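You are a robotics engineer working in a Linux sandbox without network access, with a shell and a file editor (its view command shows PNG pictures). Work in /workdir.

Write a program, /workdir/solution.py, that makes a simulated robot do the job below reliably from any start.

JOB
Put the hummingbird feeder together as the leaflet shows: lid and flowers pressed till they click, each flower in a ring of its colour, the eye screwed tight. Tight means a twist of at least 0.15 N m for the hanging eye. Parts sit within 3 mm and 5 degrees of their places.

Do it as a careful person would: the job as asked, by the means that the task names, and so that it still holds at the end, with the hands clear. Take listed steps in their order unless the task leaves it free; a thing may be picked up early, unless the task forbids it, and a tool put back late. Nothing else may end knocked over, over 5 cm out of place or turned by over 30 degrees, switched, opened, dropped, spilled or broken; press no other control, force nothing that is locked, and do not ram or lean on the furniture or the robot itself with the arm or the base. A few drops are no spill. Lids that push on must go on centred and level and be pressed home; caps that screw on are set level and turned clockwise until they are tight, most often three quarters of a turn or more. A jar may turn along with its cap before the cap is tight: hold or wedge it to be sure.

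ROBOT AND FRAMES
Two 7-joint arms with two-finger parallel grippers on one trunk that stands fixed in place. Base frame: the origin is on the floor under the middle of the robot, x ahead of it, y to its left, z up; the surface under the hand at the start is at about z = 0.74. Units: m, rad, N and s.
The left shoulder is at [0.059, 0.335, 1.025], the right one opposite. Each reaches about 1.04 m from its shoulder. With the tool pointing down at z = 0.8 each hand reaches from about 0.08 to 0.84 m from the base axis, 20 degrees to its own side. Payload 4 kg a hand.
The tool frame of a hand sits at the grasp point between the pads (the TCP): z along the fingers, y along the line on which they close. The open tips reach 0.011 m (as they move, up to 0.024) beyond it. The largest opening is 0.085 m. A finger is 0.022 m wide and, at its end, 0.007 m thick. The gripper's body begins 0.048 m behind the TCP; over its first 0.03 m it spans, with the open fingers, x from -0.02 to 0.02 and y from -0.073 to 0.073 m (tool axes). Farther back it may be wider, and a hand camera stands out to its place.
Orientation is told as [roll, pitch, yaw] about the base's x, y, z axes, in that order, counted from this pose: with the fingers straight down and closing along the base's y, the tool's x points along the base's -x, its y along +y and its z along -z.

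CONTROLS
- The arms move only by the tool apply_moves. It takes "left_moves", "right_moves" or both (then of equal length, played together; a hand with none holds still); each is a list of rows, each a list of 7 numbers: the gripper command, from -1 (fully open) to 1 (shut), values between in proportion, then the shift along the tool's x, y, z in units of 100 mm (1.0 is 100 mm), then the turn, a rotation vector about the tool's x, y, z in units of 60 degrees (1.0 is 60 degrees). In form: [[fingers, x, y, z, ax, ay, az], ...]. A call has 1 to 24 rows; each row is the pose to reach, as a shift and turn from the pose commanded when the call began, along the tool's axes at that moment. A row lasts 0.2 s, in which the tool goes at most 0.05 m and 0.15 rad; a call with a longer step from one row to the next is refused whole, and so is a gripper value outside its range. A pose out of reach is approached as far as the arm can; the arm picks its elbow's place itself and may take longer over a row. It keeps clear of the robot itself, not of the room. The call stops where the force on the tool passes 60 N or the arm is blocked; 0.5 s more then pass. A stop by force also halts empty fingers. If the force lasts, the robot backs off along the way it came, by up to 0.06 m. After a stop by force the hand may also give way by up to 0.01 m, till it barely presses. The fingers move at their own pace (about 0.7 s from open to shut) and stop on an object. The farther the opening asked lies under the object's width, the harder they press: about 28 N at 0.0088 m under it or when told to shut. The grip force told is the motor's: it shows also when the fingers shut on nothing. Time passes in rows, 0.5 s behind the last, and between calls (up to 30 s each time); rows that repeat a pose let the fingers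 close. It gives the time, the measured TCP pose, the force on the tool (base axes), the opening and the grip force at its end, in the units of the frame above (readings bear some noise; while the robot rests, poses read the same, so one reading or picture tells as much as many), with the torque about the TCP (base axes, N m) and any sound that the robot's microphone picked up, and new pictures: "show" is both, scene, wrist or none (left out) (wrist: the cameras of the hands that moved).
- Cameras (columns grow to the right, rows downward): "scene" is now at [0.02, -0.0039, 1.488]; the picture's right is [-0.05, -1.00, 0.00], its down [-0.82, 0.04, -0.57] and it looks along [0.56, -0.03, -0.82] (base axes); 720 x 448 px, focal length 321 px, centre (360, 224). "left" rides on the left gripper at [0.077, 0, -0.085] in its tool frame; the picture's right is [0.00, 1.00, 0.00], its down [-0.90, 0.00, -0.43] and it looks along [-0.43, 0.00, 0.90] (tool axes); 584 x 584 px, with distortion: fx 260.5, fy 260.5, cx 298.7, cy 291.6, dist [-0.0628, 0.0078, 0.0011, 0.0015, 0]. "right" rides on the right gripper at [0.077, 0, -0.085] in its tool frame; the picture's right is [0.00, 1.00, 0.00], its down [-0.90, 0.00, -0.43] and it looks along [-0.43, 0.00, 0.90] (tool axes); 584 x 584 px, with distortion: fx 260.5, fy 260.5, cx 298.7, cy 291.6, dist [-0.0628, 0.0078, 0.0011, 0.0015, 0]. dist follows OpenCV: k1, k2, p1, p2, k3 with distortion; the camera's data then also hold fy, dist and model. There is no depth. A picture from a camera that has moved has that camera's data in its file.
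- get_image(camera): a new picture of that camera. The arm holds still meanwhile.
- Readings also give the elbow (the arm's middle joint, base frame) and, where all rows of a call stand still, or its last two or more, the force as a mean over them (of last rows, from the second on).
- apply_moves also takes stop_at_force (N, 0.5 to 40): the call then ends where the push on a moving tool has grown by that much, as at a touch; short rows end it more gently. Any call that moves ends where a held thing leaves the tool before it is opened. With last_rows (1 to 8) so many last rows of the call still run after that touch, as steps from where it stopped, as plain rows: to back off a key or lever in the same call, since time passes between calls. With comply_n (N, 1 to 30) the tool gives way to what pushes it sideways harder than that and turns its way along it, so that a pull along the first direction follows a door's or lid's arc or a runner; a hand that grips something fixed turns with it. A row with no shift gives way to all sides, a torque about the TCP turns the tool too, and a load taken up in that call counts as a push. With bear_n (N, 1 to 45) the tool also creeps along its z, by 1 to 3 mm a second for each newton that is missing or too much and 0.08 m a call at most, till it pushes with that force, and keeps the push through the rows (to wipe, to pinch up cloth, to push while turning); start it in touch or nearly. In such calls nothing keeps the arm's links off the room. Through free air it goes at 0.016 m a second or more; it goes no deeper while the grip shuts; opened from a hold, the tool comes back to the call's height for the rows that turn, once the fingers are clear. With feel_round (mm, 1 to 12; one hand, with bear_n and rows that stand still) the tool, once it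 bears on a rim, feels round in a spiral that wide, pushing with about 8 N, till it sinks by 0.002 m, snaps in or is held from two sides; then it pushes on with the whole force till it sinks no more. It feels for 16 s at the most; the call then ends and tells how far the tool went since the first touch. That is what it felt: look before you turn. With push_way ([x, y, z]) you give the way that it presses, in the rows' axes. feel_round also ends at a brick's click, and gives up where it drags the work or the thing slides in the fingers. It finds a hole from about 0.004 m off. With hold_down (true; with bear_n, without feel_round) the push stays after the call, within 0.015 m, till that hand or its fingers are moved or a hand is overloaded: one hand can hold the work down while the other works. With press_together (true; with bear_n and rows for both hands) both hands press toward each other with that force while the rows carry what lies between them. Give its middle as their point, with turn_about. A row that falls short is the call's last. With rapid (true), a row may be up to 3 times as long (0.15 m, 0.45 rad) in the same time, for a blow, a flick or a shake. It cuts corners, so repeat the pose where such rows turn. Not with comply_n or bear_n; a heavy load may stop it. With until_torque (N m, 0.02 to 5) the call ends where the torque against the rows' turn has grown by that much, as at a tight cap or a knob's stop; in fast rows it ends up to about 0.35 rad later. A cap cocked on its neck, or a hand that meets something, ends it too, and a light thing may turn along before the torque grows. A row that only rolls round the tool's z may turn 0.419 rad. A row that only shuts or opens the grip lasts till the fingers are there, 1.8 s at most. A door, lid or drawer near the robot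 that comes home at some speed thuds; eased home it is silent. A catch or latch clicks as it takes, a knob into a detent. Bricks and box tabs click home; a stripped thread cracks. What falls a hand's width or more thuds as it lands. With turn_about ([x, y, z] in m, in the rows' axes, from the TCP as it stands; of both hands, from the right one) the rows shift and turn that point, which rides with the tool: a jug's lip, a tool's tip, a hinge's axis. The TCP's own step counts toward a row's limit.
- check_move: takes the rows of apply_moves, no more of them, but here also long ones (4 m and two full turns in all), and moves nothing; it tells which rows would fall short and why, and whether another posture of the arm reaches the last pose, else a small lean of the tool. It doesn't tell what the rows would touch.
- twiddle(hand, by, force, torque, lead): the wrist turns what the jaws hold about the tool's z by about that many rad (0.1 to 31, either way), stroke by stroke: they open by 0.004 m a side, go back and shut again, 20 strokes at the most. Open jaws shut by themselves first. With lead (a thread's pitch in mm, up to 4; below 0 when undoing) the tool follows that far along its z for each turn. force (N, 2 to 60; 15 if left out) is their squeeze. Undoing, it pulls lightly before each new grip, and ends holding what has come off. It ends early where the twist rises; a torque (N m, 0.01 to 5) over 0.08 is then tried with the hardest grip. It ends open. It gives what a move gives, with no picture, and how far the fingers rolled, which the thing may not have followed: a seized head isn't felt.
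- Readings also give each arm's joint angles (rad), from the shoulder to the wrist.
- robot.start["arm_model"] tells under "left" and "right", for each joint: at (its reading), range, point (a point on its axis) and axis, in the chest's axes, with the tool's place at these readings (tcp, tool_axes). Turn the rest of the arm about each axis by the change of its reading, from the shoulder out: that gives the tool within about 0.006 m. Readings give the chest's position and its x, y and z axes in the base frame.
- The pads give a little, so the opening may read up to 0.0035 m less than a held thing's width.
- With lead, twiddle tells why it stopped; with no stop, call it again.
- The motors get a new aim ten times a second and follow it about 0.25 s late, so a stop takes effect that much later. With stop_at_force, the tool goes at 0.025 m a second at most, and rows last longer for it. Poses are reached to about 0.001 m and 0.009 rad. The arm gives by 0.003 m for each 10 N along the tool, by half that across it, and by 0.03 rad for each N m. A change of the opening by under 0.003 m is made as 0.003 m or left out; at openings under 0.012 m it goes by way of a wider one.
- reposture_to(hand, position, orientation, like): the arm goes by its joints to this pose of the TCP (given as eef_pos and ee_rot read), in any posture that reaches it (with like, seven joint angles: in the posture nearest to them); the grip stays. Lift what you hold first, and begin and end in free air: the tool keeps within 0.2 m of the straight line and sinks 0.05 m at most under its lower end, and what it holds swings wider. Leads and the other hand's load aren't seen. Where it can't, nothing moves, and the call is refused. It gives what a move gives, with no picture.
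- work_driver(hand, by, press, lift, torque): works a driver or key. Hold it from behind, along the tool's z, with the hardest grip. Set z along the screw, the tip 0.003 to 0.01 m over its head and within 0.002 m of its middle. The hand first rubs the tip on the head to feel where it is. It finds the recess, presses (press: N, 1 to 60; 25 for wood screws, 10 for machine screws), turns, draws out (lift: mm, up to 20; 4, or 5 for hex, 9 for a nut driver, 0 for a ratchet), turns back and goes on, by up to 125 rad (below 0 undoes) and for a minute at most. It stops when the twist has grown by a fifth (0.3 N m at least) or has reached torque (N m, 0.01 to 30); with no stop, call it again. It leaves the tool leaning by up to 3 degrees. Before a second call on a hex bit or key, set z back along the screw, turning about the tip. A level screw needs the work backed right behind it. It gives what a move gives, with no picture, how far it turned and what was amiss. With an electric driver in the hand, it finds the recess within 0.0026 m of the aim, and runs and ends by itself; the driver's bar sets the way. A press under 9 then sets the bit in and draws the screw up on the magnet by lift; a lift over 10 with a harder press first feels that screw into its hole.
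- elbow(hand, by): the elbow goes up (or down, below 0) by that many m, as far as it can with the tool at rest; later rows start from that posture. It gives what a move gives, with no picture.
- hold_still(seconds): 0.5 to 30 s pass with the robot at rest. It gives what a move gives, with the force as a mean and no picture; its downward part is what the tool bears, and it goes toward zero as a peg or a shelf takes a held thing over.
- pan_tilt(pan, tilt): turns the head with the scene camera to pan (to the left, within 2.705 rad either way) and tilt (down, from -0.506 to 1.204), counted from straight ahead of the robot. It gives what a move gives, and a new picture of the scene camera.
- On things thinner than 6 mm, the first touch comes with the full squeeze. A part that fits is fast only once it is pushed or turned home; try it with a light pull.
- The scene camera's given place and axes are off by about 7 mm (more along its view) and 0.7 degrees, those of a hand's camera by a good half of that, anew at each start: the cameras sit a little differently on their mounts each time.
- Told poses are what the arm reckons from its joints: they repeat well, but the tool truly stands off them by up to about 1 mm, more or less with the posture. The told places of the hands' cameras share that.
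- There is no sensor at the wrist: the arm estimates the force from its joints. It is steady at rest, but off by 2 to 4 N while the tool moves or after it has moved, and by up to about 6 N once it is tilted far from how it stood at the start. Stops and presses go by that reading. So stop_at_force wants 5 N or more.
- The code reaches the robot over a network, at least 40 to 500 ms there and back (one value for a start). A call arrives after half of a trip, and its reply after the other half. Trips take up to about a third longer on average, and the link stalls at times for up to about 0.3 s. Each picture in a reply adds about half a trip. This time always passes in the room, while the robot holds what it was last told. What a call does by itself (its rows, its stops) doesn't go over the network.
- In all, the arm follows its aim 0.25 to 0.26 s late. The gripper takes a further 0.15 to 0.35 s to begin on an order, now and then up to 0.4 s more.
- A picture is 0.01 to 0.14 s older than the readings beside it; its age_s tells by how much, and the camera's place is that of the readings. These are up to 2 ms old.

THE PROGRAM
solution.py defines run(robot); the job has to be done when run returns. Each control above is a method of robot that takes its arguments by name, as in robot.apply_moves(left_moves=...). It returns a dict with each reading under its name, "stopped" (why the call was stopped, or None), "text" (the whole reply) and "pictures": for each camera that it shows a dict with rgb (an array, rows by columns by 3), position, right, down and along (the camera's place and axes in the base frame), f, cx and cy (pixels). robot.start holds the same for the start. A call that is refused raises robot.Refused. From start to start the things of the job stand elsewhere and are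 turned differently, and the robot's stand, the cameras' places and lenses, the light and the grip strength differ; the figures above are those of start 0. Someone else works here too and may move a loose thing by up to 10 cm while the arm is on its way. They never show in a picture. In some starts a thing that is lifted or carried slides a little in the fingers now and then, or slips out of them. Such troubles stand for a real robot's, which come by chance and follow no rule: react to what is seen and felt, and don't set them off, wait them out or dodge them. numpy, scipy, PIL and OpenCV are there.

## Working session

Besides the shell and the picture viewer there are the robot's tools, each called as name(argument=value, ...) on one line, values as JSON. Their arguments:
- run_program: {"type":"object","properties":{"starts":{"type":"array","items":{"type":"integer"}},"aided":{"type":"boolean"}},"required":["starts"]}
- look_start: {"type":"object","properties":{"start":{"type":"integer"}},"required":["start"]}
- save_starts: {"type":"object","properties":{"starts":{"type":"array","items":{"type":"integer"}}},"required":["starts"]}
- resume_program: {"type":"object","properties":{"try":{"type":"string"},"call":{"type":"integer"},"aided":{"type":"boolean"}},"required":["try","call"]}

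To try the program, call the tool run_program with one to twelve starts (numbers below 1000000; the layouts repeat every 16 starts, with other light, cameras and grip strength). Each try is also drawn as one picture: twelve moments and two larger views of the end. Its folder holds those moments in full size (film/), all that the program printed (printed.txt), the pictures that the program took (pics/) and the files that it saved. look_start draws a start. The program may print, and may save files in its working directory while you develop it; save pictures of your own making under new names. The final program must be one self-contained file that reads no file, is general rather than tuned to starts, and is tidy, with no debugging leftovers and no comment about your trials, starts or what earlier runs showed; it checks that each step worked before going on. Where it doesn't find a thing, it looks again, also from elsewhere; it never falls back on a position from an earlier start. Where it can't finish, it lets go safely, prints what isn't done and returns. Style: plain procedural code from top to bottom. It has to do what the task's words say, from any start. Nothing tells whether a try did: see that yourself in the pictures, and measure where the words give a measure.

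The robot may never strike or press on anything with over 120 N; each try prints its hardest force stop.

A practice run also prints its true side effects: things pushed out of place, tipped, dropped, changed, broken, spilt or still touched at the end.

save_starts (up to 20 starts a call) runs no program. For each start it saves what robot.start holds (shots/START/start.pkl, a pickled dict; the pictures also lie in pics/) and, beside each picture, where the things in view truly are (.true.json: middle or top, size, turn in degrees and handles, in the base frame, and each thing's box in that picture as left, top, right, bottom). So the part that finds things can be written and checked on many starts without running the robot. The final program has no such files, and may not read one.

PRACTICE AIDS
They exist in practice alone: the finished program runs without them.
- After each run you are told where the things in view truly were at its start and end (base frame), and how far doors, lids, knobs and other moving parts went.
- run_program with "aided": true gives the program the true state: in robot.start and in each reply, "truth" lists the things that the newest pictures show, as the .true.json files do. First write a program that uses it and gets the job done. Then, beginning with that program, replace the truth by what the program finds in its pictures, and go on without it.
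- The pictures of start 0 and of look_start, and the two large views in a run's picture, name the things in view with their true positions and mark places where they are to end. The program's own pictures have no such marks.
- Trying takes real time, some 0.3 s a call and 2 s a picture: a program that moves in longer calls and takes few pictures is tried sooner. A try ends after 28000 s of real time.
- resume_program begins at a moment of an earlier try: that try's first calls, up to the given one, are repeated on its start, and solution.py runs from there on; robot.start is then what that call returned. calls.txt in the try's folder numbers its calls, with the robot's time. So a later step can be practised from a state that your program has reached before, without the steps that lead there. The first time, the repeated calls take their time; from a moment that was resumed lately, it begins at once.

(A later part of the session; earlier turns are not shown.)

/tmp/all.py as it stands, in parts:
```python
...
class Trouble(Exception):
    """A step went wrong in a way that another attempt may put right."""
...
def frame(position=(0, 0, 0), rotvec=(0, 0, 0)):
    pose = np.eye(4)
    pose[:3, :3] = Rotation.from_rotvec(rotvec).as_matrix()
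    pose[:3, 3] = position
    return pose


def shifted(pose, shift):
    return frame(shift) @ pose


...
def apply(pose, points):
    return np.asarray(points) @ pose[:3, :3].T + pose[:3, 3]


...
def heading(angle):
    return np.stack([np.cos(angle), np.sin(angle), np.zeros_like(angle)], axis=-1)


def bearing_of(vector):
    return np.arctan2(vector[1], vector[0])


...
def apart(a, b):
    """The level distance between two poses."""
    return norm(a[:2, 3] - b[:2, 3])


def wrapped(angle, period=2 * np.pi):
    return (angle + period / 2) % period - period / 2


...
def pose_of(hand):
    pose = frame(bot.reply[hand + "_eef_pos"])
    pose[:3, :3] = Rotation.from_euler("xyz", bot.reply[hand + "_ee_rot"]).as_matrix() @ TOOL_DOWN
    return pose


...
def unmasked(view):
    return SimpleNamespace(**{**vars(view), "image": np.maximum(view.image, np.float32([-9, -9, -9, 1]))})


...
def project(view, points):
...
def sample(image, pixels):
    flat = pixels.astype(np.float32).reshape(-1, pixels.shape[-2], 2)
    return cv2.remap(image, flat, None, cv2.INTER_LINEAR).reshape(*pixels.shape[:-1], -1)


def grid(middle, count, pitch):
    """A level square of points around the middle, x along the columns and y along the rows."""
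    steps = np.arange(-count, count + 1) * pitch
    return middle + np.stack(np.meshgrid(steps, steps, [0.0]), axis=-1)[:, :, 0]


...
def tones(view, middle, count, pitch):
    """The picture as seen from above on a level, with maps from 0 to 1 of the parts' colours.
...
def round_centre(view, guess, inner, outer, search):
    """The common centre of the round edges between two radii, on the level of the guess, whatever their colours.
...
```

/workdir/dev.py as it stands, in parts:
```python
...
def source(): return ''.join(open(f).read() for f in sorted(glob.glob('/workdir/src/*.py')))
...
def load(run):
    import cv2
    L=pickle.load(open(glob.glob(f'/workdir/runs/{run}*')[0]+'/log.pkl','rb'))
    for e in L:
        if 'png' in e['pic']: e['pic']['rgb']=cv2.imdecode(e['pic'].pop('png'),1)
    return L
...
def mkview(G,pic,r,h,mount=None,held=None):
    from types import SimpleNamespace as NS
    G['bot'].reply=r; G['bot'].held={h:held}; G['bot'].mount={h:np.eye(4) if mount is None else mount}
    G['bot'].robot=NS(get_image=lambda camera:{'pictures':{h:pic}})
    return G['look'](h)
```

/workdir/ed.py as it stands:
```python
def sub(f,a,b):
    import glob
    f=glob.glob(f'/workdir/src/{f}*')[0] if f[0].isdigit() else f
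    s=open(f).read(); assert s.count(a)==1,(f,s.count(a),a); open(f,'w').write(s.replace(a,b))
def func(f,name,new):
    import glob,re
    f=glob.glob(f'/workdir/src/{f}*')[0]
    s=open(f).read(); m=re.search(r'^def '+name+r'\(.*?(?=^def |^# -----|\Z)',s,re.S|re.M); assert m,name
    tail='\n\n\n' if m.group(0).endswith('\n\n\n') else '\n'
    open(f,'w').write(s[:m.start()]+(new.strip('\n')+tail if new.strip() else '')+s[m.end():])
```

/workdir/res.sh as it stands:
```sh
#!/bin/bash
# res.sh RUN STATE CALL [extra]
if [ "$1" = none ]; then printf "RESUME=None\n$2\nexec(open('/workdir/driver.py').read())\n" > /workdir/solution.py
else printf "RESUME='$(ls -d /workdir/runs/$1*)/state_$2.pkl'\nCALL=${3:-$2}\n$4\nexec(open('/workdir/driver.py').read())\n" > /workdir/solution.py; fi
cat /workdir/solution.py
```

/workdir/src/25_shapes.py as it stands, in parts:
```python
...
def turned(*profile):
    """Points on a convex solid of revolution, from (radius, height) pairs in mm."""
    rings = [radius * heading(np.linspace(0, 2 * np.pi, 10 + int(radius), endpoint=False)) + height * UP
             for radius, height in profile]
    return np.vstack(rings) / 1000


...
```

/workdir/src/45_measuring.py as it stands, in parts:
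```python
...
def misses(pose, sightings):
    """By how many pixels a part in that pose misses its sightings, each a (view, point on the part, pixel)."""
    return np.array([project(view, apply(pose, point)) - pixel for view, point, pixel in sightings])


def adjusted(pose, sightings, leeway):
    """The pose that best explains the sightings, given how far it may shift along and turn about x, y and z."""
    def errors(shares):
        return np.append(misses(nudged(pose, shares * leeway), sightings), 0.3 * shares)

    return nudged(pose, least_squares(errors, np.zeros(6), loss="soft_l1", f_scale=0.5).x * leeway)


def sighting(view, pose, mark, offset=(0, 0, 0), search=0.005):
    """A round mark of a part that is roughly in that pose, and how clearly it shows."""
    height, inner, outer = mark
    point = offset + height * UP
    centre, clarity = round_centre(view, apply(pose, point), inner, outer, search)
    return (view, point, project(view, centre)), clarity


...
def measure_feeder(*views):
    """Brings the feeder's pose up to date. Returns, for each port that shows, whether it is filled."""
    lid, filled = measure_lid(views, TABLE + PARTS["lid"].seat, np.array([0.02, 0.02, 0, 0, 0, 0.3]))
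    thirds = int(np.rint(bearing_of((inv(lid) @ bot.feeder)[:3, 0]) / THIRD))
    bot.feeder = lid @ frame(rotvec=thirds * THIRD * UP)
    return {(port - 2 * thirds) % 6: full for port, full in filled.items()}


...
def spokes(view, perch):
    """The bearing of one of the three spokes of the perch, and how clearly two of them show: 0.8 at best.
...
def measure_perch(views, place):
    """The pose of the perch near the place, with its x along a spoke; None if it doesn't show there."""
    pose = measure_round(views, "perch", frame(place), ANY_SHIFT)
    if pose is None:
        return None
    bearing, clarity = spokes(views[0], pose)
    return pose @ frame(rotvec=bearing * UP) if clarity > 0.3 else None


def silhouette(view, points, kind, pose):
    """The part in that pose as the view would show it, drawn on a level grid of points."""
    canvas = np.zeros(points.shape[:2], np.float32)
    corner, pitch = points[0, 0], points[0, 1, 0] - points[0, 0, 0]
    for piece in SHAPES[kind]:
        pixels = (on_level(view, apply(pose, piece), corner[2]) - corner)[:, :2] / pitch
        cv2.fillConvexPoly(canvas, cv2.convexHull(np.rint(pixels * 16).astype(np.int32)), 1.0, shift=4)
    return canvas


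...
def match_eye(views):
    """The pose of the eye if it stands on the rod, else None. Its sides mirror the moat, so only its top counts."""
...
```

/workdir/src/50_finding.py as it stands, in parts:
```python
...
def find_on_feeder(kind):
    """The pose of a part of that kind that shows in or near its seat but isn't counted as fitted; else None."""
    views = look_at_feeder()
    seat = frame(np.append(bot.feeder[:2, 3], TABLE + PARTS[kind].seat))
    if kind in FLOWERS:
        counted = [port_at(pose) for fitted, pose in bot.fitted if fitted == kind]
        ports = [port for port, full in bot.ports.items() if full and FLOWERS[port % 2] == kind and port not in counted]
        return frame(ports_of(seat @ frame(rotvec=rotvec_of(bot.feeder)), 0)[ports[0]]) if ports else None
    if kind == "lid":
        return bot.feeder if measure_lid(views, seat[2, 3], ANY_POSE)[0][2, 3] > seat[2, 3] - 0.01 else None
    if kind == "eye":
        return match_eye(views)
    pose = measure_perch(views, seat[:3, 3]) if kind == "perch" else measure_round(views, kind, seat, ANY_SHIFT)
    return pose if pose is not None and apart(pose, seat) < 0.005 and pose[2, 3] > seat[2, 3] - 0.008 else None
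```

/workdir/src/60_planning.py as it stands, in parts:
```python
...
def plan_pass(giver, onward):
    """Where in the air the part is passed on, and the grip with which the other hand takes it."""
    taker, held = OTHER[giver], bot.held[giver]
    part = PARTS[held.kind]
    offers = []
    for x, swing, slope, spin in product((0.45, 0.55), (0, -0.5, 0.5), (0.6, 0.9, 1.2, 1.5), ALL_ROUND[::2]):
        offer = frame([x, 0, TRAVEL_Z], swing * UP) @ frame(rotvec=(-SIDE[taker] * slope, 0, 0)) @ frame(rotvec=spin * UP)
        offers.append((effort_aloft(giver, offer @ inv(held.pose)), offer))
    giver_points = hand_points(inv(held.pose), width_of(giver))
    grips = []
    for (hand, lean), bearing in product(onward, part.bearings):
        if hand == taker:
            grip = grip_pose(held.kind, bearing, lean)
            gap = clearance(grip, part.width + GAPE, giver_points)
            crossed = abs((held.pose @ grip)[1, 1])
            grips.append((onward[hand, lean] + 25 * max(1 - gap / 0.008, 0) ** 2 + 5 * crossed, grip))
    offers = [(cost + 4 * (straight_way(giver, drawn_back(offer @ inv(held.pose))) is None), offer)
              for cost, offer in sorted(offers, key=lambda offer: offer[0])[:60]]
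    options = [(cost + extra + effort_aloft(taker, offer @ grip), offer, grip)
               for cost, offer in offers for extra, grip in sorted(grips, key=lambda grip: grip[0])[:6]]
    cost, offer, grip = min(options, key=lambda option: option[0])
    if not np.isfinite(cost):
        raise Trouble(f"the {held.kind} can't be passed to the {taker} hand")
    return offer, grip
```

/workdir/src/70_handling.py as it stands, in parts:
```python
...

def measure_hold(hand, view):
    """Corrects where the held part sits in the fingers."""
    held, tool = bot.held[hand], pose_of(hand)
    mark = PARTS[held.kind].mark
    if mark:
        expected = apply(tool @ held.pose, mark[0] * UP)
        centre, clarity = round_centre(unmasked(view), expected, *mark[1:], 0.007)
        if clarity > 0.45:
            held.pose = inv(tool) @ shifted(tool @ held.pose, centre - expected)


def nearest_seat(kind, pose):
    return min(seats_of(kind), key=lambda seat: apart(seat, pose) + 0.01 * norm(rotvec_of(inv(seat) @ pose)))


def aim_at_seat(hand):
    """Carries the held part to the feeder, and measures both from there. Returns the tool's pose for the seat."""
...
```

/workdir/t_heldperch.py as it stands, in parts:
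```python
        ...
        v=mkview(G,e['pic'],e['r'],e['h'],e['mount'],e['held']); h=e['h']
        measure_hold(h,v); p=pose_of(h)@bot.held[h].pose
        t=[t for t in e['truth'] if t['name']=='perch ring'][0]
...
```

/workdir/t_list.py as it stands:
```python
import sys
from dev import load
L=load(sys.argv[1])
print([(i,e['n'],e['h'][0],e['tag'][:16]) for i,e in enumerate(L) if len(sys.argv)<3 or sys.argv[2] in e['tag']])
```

View /workdir/pics/a.png

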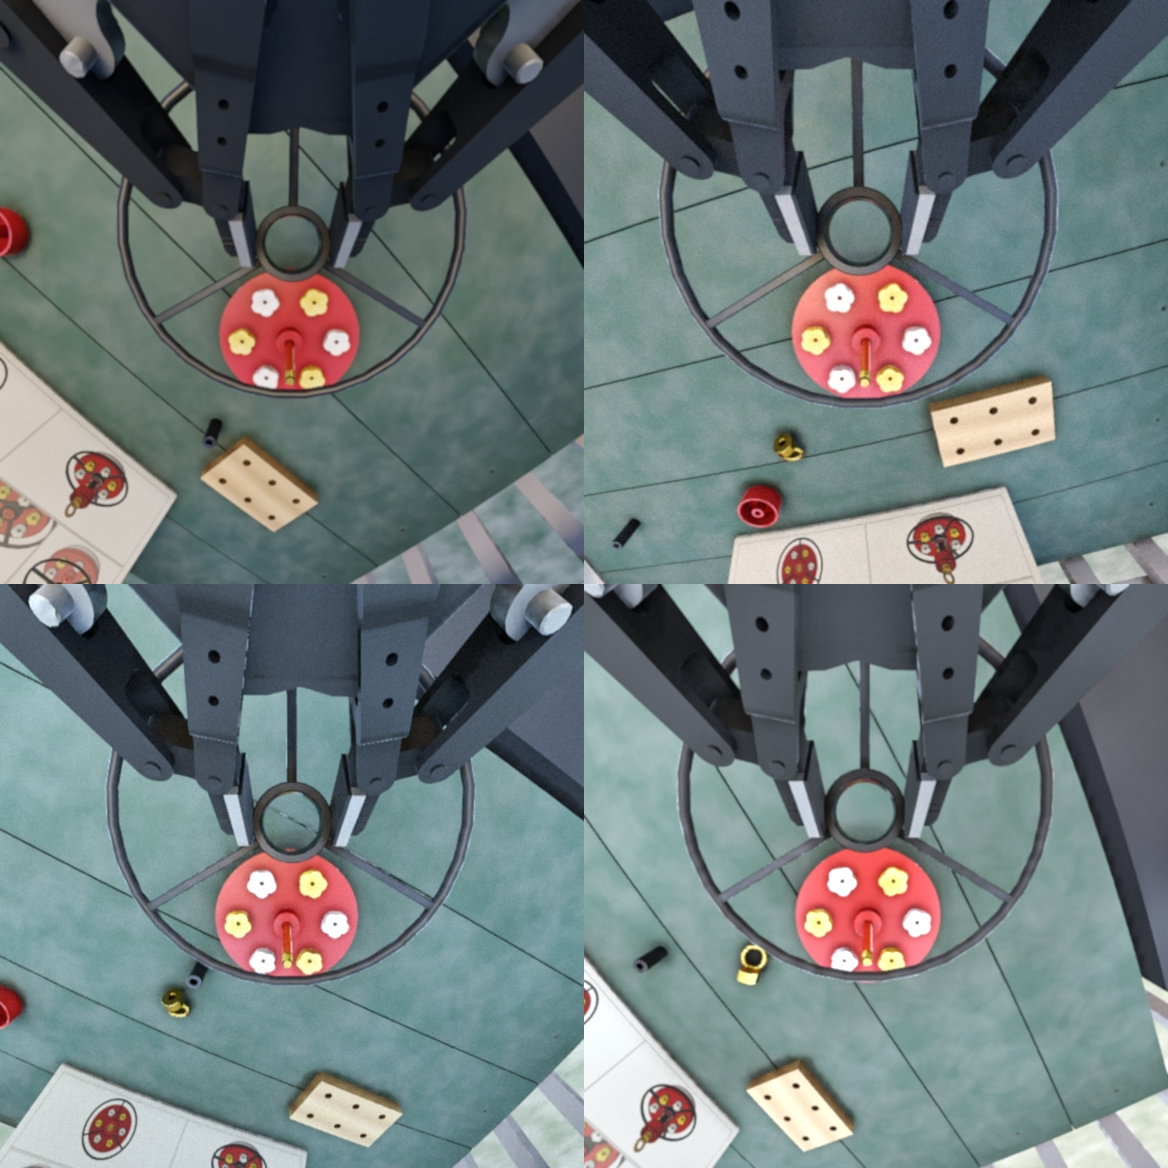

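```bash
cd /workdir && python - <<'E'
from ed import *
func('70','measure_hold','''
def measure_hold(hand, view):
    """Corrects where the held part sits in the fingers, and for the perch also how it is turned."""
    held, tool = bot.held[hand], pose_of(hand)
    pose, mark = tool @ held.pose, PARTS[held.kind].mark
    if mark:
        expected = apply(pose, mark[0] * UP)
        centre, clarity = round_centre(unmasked(view), expected, *mark[1:], 0.007)
        if clarity > 0.45:
            pose = shifted(pose, centre - expected)
    if held.kind == "perch":
        bearing, clarity = spokes(unmasked(view), pose)
        if clarity > 0.3:
            pose = pose @ frame(rotvec=wrapped(bearing - bearing_of(pose[:3, 0]), THIRD) * UP)
    held.pose = inv(tool) @ pose
''')
sub('80','''    if pose is None:
        raise Trouble("the eye doesn't show on the rod")
''','''    if pose is None or pose[2, 3] > TABLE + PARTS["eye"].seat - 0.0025:
        raise Trouble("the eye doesn't show screwed down on the rod")
''')
sub('60','''        offer = frame([x, 0, TRAVEL_Z], swing * UP) @ frame(rotvec=(-SIDE[taker] * slope, 0, 0)) @ frame(rotvec=spin * UP)
''','''        tipped = frame(rotvec=(-SIDE[taker] * slope, 0, 0))
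        offer = frame([x, 0, TRAVEL_Z], swing * UP) @ tipped @ frame(rotvec=spin * UP)
''')
E
grep -v "match " runs/032_start2/printed.txt | cut -c1-200 | sed -n '1,20p;36,44p'; grep -v "match " runs/032_start5/printed.txt | cut -c1-200 | grep -n -i -E "trouble|press|REFUSED|CARRY|False|feel"; grep -v "match " runs/032_start6/printed.txt | cut -c1-200 | grep -n -i -E "trouble|press|REFUSED|CARRY|False|feel";  grep -v "match " runs/032_start1/printed.txt | cut -c1-200 | grep -n -i -E "trouble|press|REFUSED|CARRY|False|feel"; ls -la --time-style=full-iso runs/032_start*/printed.txt
```

```text
== #0 t=0 lid
  survey  [('dish', 0.49, -0.02), ('lid', 0.55, 0.25), ('perch', 0.37, -0.26), ('spacer', 0.5, -0.44), ('eye', 0.75, -0.27), ('spacer', 0.64, -0.11), ('moat', 0.64, -0.21), ('white ', 0.59, 0.11), ('y
  mount left [2.5 0.  3.2] [-4.   6.6  5.5]
  examine True dish at [ 0.487 -0.021  0.8  ] tilt 0 turn 0 | err [-1.2 -0.9  0. ] true tilt 0 yaw -107.0
  examine True lid at [0.546 0.242 0.752] tilt 0 turn 94 | err [-0.1 -1.   0.3] true tilt 0 yaw -26.0
  pick left b-85 l39
  again lid at [0.546 0.242 0.752] tilt 0 turn 94 | err [-0.3 -0.7  0.3] true tilt 0 yaw -26.0
  width 0.0279
  held lid at [ 0.34  -0.196  0.894] tilt 0 turn -165 | err [-0.6 -1.8  0.4] true tilt 0 yaw 75.0 moved [-0.8 -1.7  0. ]
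  aim left b14 l38 dish at [ 0.487 -0.021  0.8  ] tilt 0 turn 0 | err [-1.2 -0.9  0. ] true tilt 0 yaw -107.0
    #83 194.6 apply l p [0.4782, -0.0216, 0.8055] F [-1.5, -1.6, 2.0] w 0.0279 40.1 {'stop_at_force': 7} stopped in row 23 (left hand): FORCE 
  lower above 1.7
    #84 196.3 apply l p [0.4781, -0.0218, 0.8041] F [-2.1, -0.7, 0.0] w 0.0279 39.7 {'stop_at_force': 20} stopped in row 5 (left hand): FORCE {'heard': 'snap'}
    #85 197.9 apply l p [0.4783, -0.0223, 0.804] F [-1.5, -0.5, 1.2] w 0.0279 39.9 {'stop_at_force': 20} stopped in row 4 (left hand): FORCE 
  on feeder lid at [ 0.488 -0.02   0.778] tilt 0 turn -45 | err [-1.1 -0.5  0. ] true tilt 0 yaw 75.0 000000
The lid is in place.
== #94 t=215 yellow flower
  mount right [ 1.3 -1.7 -0.6] [-2.1  7.1  6.7]
  examine False yellow flower at [ 0.526 -0.059  0.752] tilt 0 turn 0 | err [-84.3 -59.    0.5] true tilt 0 yaw 71.0
  examine False yellow flower at [ 0.436 -0.035  0.752] tilt 0 turn 0 | err [-174.3  -35.     0.5] true tilt 0 yaw 71.0
  again yellow flower at [0.732 0.062 0.752] tilt 0 turn 0 | err [-0.9 -1.1  0.5] true tilt 0 yaw -79.0
  width 0.026
    #199 425.8 apply l p [0.7215, 0.0605, 0.9172] F [-1.8, -0.2, 2.3] w 0.0 32.0  stopped in row 4 (left hand): the held thing left the tool 
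Trouble: the yellow flower slipped out of the left hand.
== #199 t=426 yellow flower
  survey  [('perch', 0.37, -0.27), ('spacer', 0.49, -0.44), ('eye', 0.76, -0.28), ('spacer', 0.64, -0.11), ('moat', 0.64, -0.22), ('white ', 0.59, 0.1), ('yellow', 0.74, 0.06), ('white ', 0.67, 0.05),
  on feeder False 000010
  examine True yellow flower at [0.737 0.059 0.752] tilt 0 turn 0 | err [-0.7 -1.2  0.5] true tilt 0 yaw -95.0
  pick left b15 l38
63:Trouble: the left hand didn't get the white flower.
66:  on feeder False 101010
76:    #324 707.8 apply l p [0.4242, -0.0042, 0.8071] F [1.1, -0.1, 1.0] w 0.0258 32.1 {'bear_n': 8, 'feel_round': 4} stopped in row 4 (left hand): it sank and bears again, or is held from two sides {'th
84:  press True
9:     CARRY FAILED left False [0.5052 0.4272 0.9202] [ 0.2996 -0.0238  0.92  ] b-62 l38 b45 l38 [-1.138, 0.698, -0.763, 1.772, -0.284, 0.866, 1.787]
10:      REFUSED reposture_to it found no way there; nothing moved {'position': [0.3, -0.02, 1.0], 'like': [0.96, 0.65, -0.7, 1.47, 0.82, 1.75, -2.55]} [-1.169, 0.572, -0.801, 1.665, -0.319, 1.065, 1.709
120:  on feeder False 111111
121:Trouble: the spacer doesn't sit right.
124:  on feeder False 111111
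125:  survey {'wide': False} [('moat', 0.75, -0.2), ('eye', 0.63, 0.13)]
127:Trouble: no spacer is to be seen.
132:  press True
147:  press True
154:     CARRY FAILED right False [ 0.5503 -0.0456  1.0179] [0.5381 0.1052 0.92  ] b0 l0 b150 l0 [-0.414, 0.803, -0.674, 1.644, -0.942, 0.965, 0.555]
164:  on feeder False 111111
165:Trouble: the eye doesn't show on the rod.
168:  on feeder False 111111
169:  survey {'wide': False} []
171:Trouble: no eye is to be seen.
174:  on feeder False 111111
175:  survey {'wide': False} []
177:Trouble: no eye is to be seen.
9:     CARRY FAILED left False [0.4695 0.2411 0.9201] [ 0.3141 -0.2224  0.92  ] b-100 l38 b14 l38 [-0.705, 0.71, -0.754, 1.745, -0.23, 1.014, 1.934]
10:      REFUSED reposture_to it found no way there; nothing moved {'position': [0.31, -0.22, 1.0], 'like': [1.16, 0.91, -0.76, 0.99, 1.18, 1.75, -2.03]} [-0.737, 0.59, -0.799, 1.634, -0.272, 1.215, 1.86
63:  examine False white flower at [ 0.444 -0.094  0.752] tilt 0 turn 0 | err [-240.5 -118.4    0.5] true tilt 0 yaw 155.0
104:  examine False perch at [ 0.463 -0.291  0.747] tilt 0 turn 0 | err [0.2 0.1 1. ] true tilt 0 yaw -156.0
105:  survey {'wide': False} [('perch', 0.46, -0.29), ('spacer', 0.58, -0.48), ('eye', 0.68, -0.08), ('spacer', 0.7, -0.13), ('moat', 0.68, -0.26)]
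107:Trouble: no perch is to be seen.
110:  on feeder False 111111
111:  examine False perch at [ 0.463 -0.291  0.747] tilt 0 turn 0 | err [0.1 0.4 1. ] true tilt 0 yaw -156.0
112:  survey {'wide': False} [('perch', 0.46, -0.29), ('spacer', 0.58, -0.48), ('eye', 0.68, -0.08), ('spacer', 0.7, -0.13), ('moat', 0.68, -0.26)]
114:Trouble: no perch is to be seen.
117:  on feeder False 111111
118:  examine False perch at [ 0.464 -0.291  0.747] tilt 0 turn 0 | err [ 1.5 -0.4  1. ] true tilt 0 yaw -156.0
119:  survey {'wide': False} [('perch', 0.46, -0.29), ('eye', 0.68, -0.08), ('spacer', 0.7, -0.13), ('moat', 0.68, -0.26)]
121:Trouble: no perch is to be seen.
-rw-r--r-- 1 agent agent 12000 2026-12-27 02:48:44.076504664 +0000 runs/032_start1/printed.txt
-rw-r--r-- 1 agent agent 17226 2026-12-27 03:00:32.006159218 +0000 runs/032_start2/printed.txt
-rw-r--r-- 1 agent agent 15154 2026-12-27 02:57:13.036454298 +0000 runs/032_start5/printed.txt
-rw-r--r-- 1 agent agent 15043 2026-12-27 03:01:17.330007996 +0000 runs/032_start6/printed.txt
```

```bash
cd /workdir && grep -v "match " runs/032_start5/printed.txt | cut -c1-260 | sed -n '58,86p'; echo; grep -v "match " runs/032_start6/printed.txt | cut -c1-260 | sed -n '110,134p'; python t_list.py 032_start6 "confirm spacer"
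```

```text
The yellow flower is in place.
== #246 t=530 white flower
  examine True white flower at [0.613 0.096 0.752] tilt 0 turn 0 | err [-0.6  1.3  0.5] true tilt 0 yaw 76.0
  pick left b0 l20
  again white flower at [0.613 0.096 0.752] tilt 0 turn 0 | err [-0.8  1.2  0.5] true tilt 0 yaw 76.0
Trouble: the left hand didn't get the white flower.
== #265 t=569 white flower
  survey  [('perch', 0.56, -0.2), ('white ', 0.76, -0.06), ('moat', 0.77, -0.24), ('white ', 0.76, 0.14), ('white ', 0.55, 0.09), ('eye', 0.64, -0.02), ('spacer', 0.58, -0.01)]
  on feeder False 101010
  examine True white flower at [0.549 0.085 0.75 ] tilt 53 turn 103 | err [-0.4  0.6  0.5] true tilt 58 yaw 86.0
  pick left b12 l-14
  again white flower at [0.549 0.085 0.75 ] tilt 53 turn 103 | err [0.  1.3 0.5] true tilt 58 yaw 86.0
  width 0.0265
  held white flower at [ 0.382 -0.032  0.892] tilt 0 turn 136 | err [0.7 0.3 0.2] true tilt 9 yaw 119.0 moved [-1.   0.6  0. ]
  aim left b45 l38 lid at [0.456 0.044 0.778] tilt 0 turn -59 | err [-1.   0.8  0. ] true tilt 0 yaw -59.0
    #322 699.7 apply l p [0.4247, -0.0084, 0.816] F [0.8, -0.7, 2.0] w 0.0265 32.3 {'stop_at_force': 7} stopped in row 4 (left hand): FORCE 
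    #323 701.0 apply l p [0.4246, -0.0084, 0.8161] F [0.7, -0.8, 1.3] w 0.0265 32.2 {'stop_at_force': 7} stopped in row 2 (left hand): FORCE 
  lower above 11.3
    #324 707.8 apply l p [0.4242, -0.0042, 0.8071] F [1.1, -0.1, 1.0] w 0.0258 32.1 {'bear_n': 8, 'feel_round': 4} stopped in row 4 (left hand): it sank and bears again, or is held from two sides {'the left tool went since the first touch': [-0.0006, 0.0043, -
    #325 709.1 apply l p [0.424, -0.0042, 0.8071] F [0.3, 0.7, 0.7] w 0.0258 31.5 {'stop_at_force': 7} stopped in row 3 (left hand): FORCE 
    #326 710.8 apply l p [0.4238, -0.0045, 0.8069] F [-1.0, 0.4, 1.2] w 0.0258 31.5 {'stop_at_force': 18} stopped in row 4 (left hand): FORCE 
    #327 712.7 apply l p [0.4237, -0.0047, 0.8066] F [-0.9, 0.2, 1.0] w 0.0258 31.8 {'stop_at_force': 28.8} stopped in row 5 (left hand): FORCE 
  on feeder white flower at [0.428 0.    0.777] tilt 0 turn 0 | err [-0.8  0.4 -1. ] true tilt 0 yaw 117.0 101011
    #342 756.0 apply l p [0.4281, -0.0007, 0.8143] F [0.2, -0.4, 1.5] w 0.0 22.3 {'stop_at_force': 7} stopped in row 18 (left hand): FORCE 
    #343 758.0 apply l p [0.4286, -0.0004, 0.8131] F [1.1, 1.1, 2.5] w 0.0 22.2 {'stop_at_force': 28.8} stopped in row 5 (left hand): FORCE {'heard': 'snap'}
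    #344 760.0 apply l p [0.4282, -0.0006, 0.8131] F [0.9, 1.0, 1.7] w 0.0 22.4 {'stop_at_force': 28.8} stopped in row 5 (left hand): FORCE 
  press True
The white flower is in place.
== #345 t=762 white flower

== #394 t=804 spacer
  examine True spacer at [0.733 0.066 0.758] tilt 0 turn 0 | err [ 1.3 -0.1  0.5] true tilt 0 yaw 161.0
  pick right b59 l38
  again spacer at [0.732 0.065 0.758] tilt 0 turn 0 | err [-0.4 -0.7  0.5] true tilt 0 yaw 161.0
  width 0.0176
  held spacer at [0.37  0.178 0.896] tilt 0 turn -44 | err [-2.2 -0.1 -0.2] true tilt 0 yaw 117.0 moved [-0.3 -0.3  0. ]
  aim right b15 l38 lid at [0.468 0.142 0.778] tilt 0 turn -29 | err [-1.3  0.4  0. ] true tilt 0 yaw -29.0
    #422 863.0 apply r p [0.4578, 0.1396, 0.891] F [-0.7, -0.7, 1.1] w 0.0176 22.8 {'stop_at_force': 7} stopped in row 6 (right hand): FORCE 
    #423 866.7 apply r p [0.4574, 0.1401, 0.8324] F [-0.8, -0.9, 3.9] w 0.0176 22.9 {'stop_at_force': 7} stopped in row 15 (right hand): FORCE 
  lower above 0.6
  on feeder False 111111
Trouble: the spacer doesn't sit right.
== #433 t=893 spacer
  survey  [('moat', 0.75, -0.2), ('eye', 0.63, 0.13)]
  on feeder False 111111
  survey {'wide': False} [('moat', 0.75, -0.2), ('eye', 0.63, 0.13)]
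  survey {'wide': True} [('moat', 0.75, -0.2), ('eye', 0.63, 0.13)]
Trouble: no spacer is to be seen.
== #525 t=1108 spacer
  survey  [('moat', 0.75, -0.2), ('eye', 0.63, 0.13)]
  on feeder spacer at [0.47  0.142 0.814] tilt 0 turn 0 | err [1.  0.3 5.5] true tilt 0 yaw 118.0 111111
    #566 1199.3 apply l p [0.47, 0.1405, 0.8515] F [0.5, -1.5, 0.9] w 0.0112 0.1 {'stop_at_force': 7} stopped in row 12 (left hand): FORCE 
  press True
The spacer is in place.
== #567 t=1201 moat
[(76, 431, 'l', 'confirm spacer'), (77, 433, 'l', 'confirm spacer'), (84, 460, 'l', 'confirm spacer'), (85, 462, 'l', 'confirm spacer'), (86, 466, 'l', 'confirm spacer'), (87, 468, 'l', 'confirm spacer'), (110, 550, 'l', 'confirm spacer'), (111, 552, 'l', 'confirm spacer'), (112, 556, 'l', 'confirm spacer'), (113, 558, 'l', 'confirm spacer')]
```

```bash
cd /workdir && cat > t_sp.py <<'E'
import sys
exec(open('dev.py').read()); exec(source())
G=globals()
def tr(e,name): return [t for t in e['truth'] or [] if t['name']==name]
D=[]
for run in eval(sys.argv[1]):
  L=load(run)
  for i,e in enumerate(L[:-1]):
    if not (L[i+1]['tag']==e['tag'] and L[i+1]['n']==e['n']+2): continue
    if e['tag'] in('confirm spacer','confirm perch','confirm moat'):
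        v=[mkview(G,x['pic'],x['r'],x['h'],x['mount']) for x in (L[i+1],e)]
        bot.feeder=e['feeder']
        try: measure_feeder(v[0])
        except Trouble: continue
        if apart(v[0].pose,bot.feeder)>0.02: continue
        T={k:[t['centre'] for t in tr(L[i+1],n)+tr(e,n) if t['centre'][2]>0.775][:1] for k,n in(('perch','perch ring'),('spacer','spacer tube'),('moat','ant moat'))}
        D.append((run,i,e['tag'],v,bot.feeder,T))
pickle.dump(D,open('/tmp/sp.pkl','wb'))
E
python t_sp.py "['031_start%d'%i for i in (3,4,5,8)]+['032_start%d'%i for i in (1,2,5,6)]"
cat > t_sp2.py <<'E'
exec(open('dev.py').read()); exec(source())
D=pickle.load(open('/tmp/sp.pkl','rb')); ims=[]
for run,i,tag,v,f,T in D:
    if T['moat']: continue
    seat=frame(np.append(f[:2,3],TABLE+PARTS['spacer'].seat))
    seen,cl=zip(*(sighting(x,seat,PARTS['spacer'].mark,search=0.008) for x in v)); pose=adjusted(seat,seen,ANY_SHIFT)
    print(run,i,tag,[k for k in T if T[k]],np.round(cl,2),np.abs(misses(pose,seen)).max().round(1),((pose-seat)[:3,3]*1000).round(1))
    if T['spacer'] or (T['perch'] and len(ims)%4==0):
      row=[]
      for x in v:
        pts=grid(seat[:3,3]+0.02*UP,60,0.0007); im=sample(x.image,project(x,pts))[...,:3]; im=((290*np.exp(im)-10)/(1+np.exp(im)))[...,::-1]
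        row+=[im,np.dstack([tones(x,seat[:3,3]+0.02*UP,60,0.0007)['black']*255]*3)]
      ims.append(np.hstack(row))
while len(ims)%2: ims.append(ims[0]*0)
cv2.imwrite('pics/a.png',np.vstack([np.hstack(ims[i:i+2]) for i in range(0,len(ims),2)]).clip(0,255).astype(np.uint8))
E
python t_sp2.py
```

```text
031_start3 70 confirm perch ['perch'] [0.94 0.76] 10.8 [-0.7  0.   8.6]
031_start3 76 confirm spacer ['perch', 'spacer'] [0.96 0.66] 0.8 [ 0.2 -0.3  2.7]
031_start4 72 confirm perch ['perch'] [0.91 0.64] 0.6 [  0.3  -0.8 -14.5]
031_start4 90 confirm spacer ['perch', 'spacer'] [0.94 0.7 ] 0.3 [ 0.1 -0.7  4.8]
031_start5 90 confirm perch ['perch'] [0.95 0.56] 8.4 [-0.8  0.4 13.9]
031_start5 96 confirm spacer ['perch', 'spacer'] [0.97 0.54] 0.3 [0.4 0.2 2.6]
031_start8 70 confirm perch ['perch'] [0.97 0.5 ] 12.1 [-0.6  0.   2.4]
031_start8 82 confirm spacer ['perch', 'spacer'] [0.98 0.61] 0.1 [ 0.3 -0.1  0.5]
032_start1 96 confirm perch [] [0.91 0.61] 2.7 [-0.4  2.2  3.4]
032_start1 126 confirm perch [] [0.92 0.57] 2.3 [-0.3  2.3  3.1]
032_start2 94 confirm perch [] [0.97 0.59] 1.3 [ 0.9 -0.5 13.3]
032_start2 100 confirm perch ['perch'] [0.97 0.42] 0.5 [ 0.4 -0.4 10. ]
032_start2 110 confirm perch ['perch'] [0.96 0.41] 0.0 [ 0.1 -0.4 10.4]
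032_start2 114 confirm perch ['perch'] [0.97 0.58] 7.9 [-1.8 -0.  -7.7]
032_start2 120 confirm spacer ['perch', 'spacer'] [0.91 0.69] 0.3 [0.3 0.2 2.3]
032_start5 83 confirm perch ['perch'] [0.95 0.54] 2.0 [-0.3  0.2  7.3]
032_start5 89 confirm spacer ['perch', 'spacer'] [0.96 0.6 ] 0.2 [ 0.1 -0.1 -0.2]
032_start6 70 confirm perch ['perch'] [0.87 0.57] 7.6 [-2.6  1.2 -7.7]
032_start6 76 confirm spacer ['perch', 'spacer'] [0.95 0.5 ] 0.4 [0.  0.2 6.5]
032_start6 86 confirm spacer ['perch', 'spacer'] [0.94 0.48] 0.4 [-0.   0.2  7.4]
032_start6 112 confirm spacer ['perch', 'spacer'] [0.94 0.51] 0.4 [-0.1  0.2  6. ]
```

View /workdir/pics/a.png

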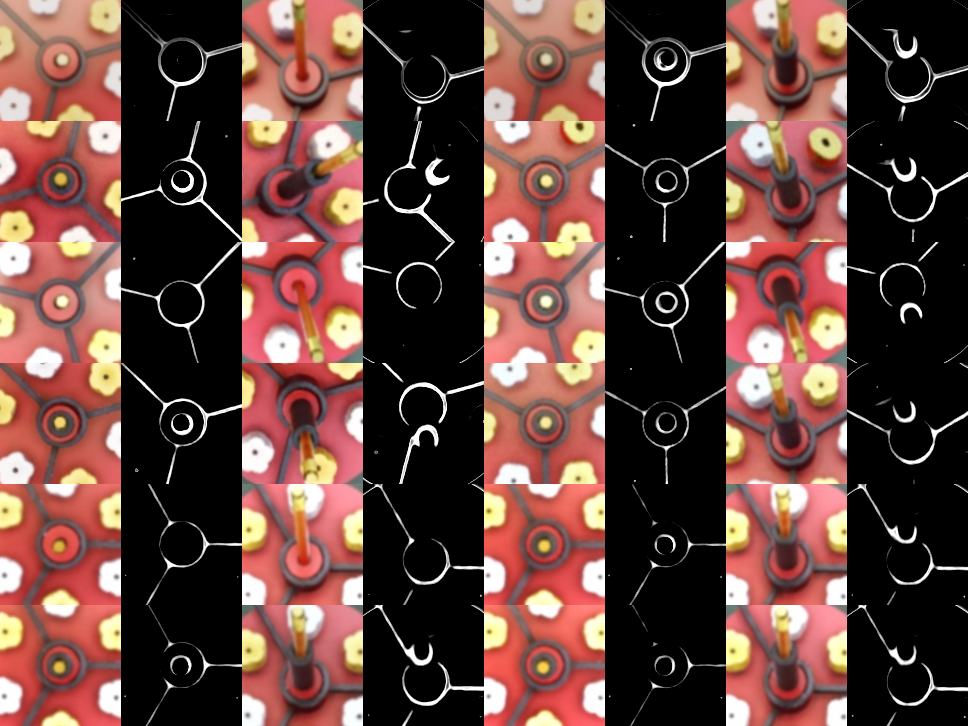

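```bash
cd /workdir && cat > t_sp3.py <<'E'
exec(open('dev.py').read()); exec(source())
D=pickle.load(open('/tmp/sp.pkl','rb')); ims=[]
for run,i,tag,v,f,T in D:
    seat=frame(np.append(f[:2,3],TABLE+PARTS['spacer'].seat))
    if T['moat']:
        seat=frame(np.append(f[:2,3],TABLE+PARTS['moat'].seat))
    out=[]
    for x in v:
        circles=np.array([apply(seat,0.007*heading(ALL_ROUND)+0.0175*UP),apply(f,0.07*heading(ALL_ROUND)+0.011*UP)])
        a,b=np.median(sample(x.image,project(x,circles))[...,0],axis=1); out.append(round(float(b-a),2))
    if T['moat']:
        seen,cl=zip(*(sighting(x,seat,PARTS['moat'].mark,search=0.008) for x in v)); pose=adjusted(seat,seen,ANY_SHIFT)
        print('    ',run,i,tag,np.round(cl,2),np.abs(misses(pose,seen)).max().round(1),((pose-seat)[:3,3]*1000).round(1))
    else:
        seat=frame(np.append(f[:2,3],TABLE+PARTS['moat'].seat))
        seen,cl=zip(*(sighting(x,seat,PARTS['moat'].mark,search=0.008) for x in v)); pose=adjusted(seat,seen,ANY_SHIFT)
        print(run,i,tag,[k for k in T if T[k]],out,'moat?',np.round(cl,2),np.abs(misses(pose,seen)).max().round(1))
E
python t_sp3.py
```

```text
031_start3 70 confirm perch ['perch'] [0.27, 0.95] moat? [0.29 0.34] 1.3
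031_start3 76 confirm spacer ['perch', 'spacer'] [1.21, 2.4] moat? [0.29 0.34] 1.6
     031_start3 82 confirm moat [0.97 0.97] 0.6 [-0.2  0.5  1.1]
031_start4 72 confirm perch ['perch'] [0.34, 0.81] moat? [0.35 0.37] 7.0
031_start4 90 confirm spacer ['perch', 'spacer'] [2.23, 2.44] moat? [0.35 0.4 ] 6.6
     031_start4 96 confirm moat [0.92 0.97] 0.5 [ 0.3 -0.7  1.8]
031_start5 90 confirm perch ['perch'] [0.19, 0.68] moat? [0.37 0.3 ] 11.2
031_start5 96 confirm spacer ['perch', 'spacer'] [1.79, 2.19] moat? [0.36 0.31] 11.2
     031_start5 111 confirm moat [0.93 0.95] 0.1 [0.6 0.1 0.2]
031_start8 70 confirm perch ['perch'] [0.39, 1.02] moat? [0.37 0.34] 2.5
031_start8 82 confirm spacer ['perch', 'spacer'] [2.33, 2.51] moat? [0.36 0.36] 1.9
     031_start8 88 confirm moat [0.96 0.95] 0.0 [-0.3  0.3  0.2]
032_start1 96 confirm perch [] [0.33, 0.59] moat? [0.3  0.17] 11.9
032_start1 126 confirm perch [] [0.17, 0.51] moat? [0.3  0.16] 11.2
032_start2 94 confirm perch [] [0.23, 0.44] moat? [0.38 0.2 ] 2.1
032_start2 100 confirm perch ['perch'] [0.1, 0.74] moat? [0.4  0.22] 0.1
032_start2 110 confirm perch ['perch'] [0.07, 0.8] moat? [0.38 0.28] 0.4
032_start2 114 confirm perch ['perch'] [0.11, 0.84] moat? [0.39 0.24] 6.1
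032_start2 120 confirm spacer ['perch', 'spacer'] [2.0, 2.3] moat? [0.4  0.33] 0.2
     032_start2 126 confirm moat [0.96 0.97] 0.0 [0.5 0.  2.1]
032_start5 83 confirm perch ['perch'] [0.17, 0.75] moat? [0.36 0.36] 10.3
032_start5 89 confirm spacer ['perch', 'spacer'] [1.73, 2.34] moat? [0.36 0.38] 9.9
     032_start5 95 confirm moat [0.95 0.96] 0.1 [ 0.3 -0.6  1. ]
032_start6 70 confirm perch ['perch'] [0.2, 1.0] moat? [0.36 0.26] 10.0
032_start6 76 confirm spacer ['perch', 'spacer'] [2.65, 2.63] moat? [0.33 0.28] 1.3
032_start6 86 confirm spacer ['perch', 'spacer'] [2.27, 2.11] moat? [0.35 0.27] 7.1
032_start6 112 confirm spacer ['perch', 'spacer'] [2.48, 2.57] moat? [0.32 0.28] 8.0
     032_start6 118 confirm moat [0.92 0.96] 0.2 [-0.1 -0.4  0.5]
```

```bash
cd /workdir && python - <<'E'
from ed import *
sub('45','''def silhouette(view''','''def shows_spacer(views, seat):
    """Whether the spacer is in its seat: what shows round the rod there is then far less red than the lid."""
    circles = np.array([apply(bot.feeder, 0.07 * heading(ALL_ROUND) + RING[0] * UP),
                        apply(seat, 0.007 * heading(ALL_ROUND) + 0.0175 * UP)])
    lid, tube = np.mean([np.median(sample(view.image, project(view, circles))[..., 0], axis=1) for view in views], 0)
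    return lid - tube > 1.25


def silhouette(view''')
sub('50','''    if kind == "eye":
        return match_eye(views)
''','''    if kind == "spacer":
        return seat if shows_spacer(views, seat) else None
    if kind == "eye":
        return match_eye(views)
''')
E
awk 'length>120{print FILENAME": "FNR}' src/*.py; ./res.sh none "DEV_TRIES=3"
```

```text
RESUME=None
DEV_TRIES=3
exec(open('/workdir/driver.py').read())
```

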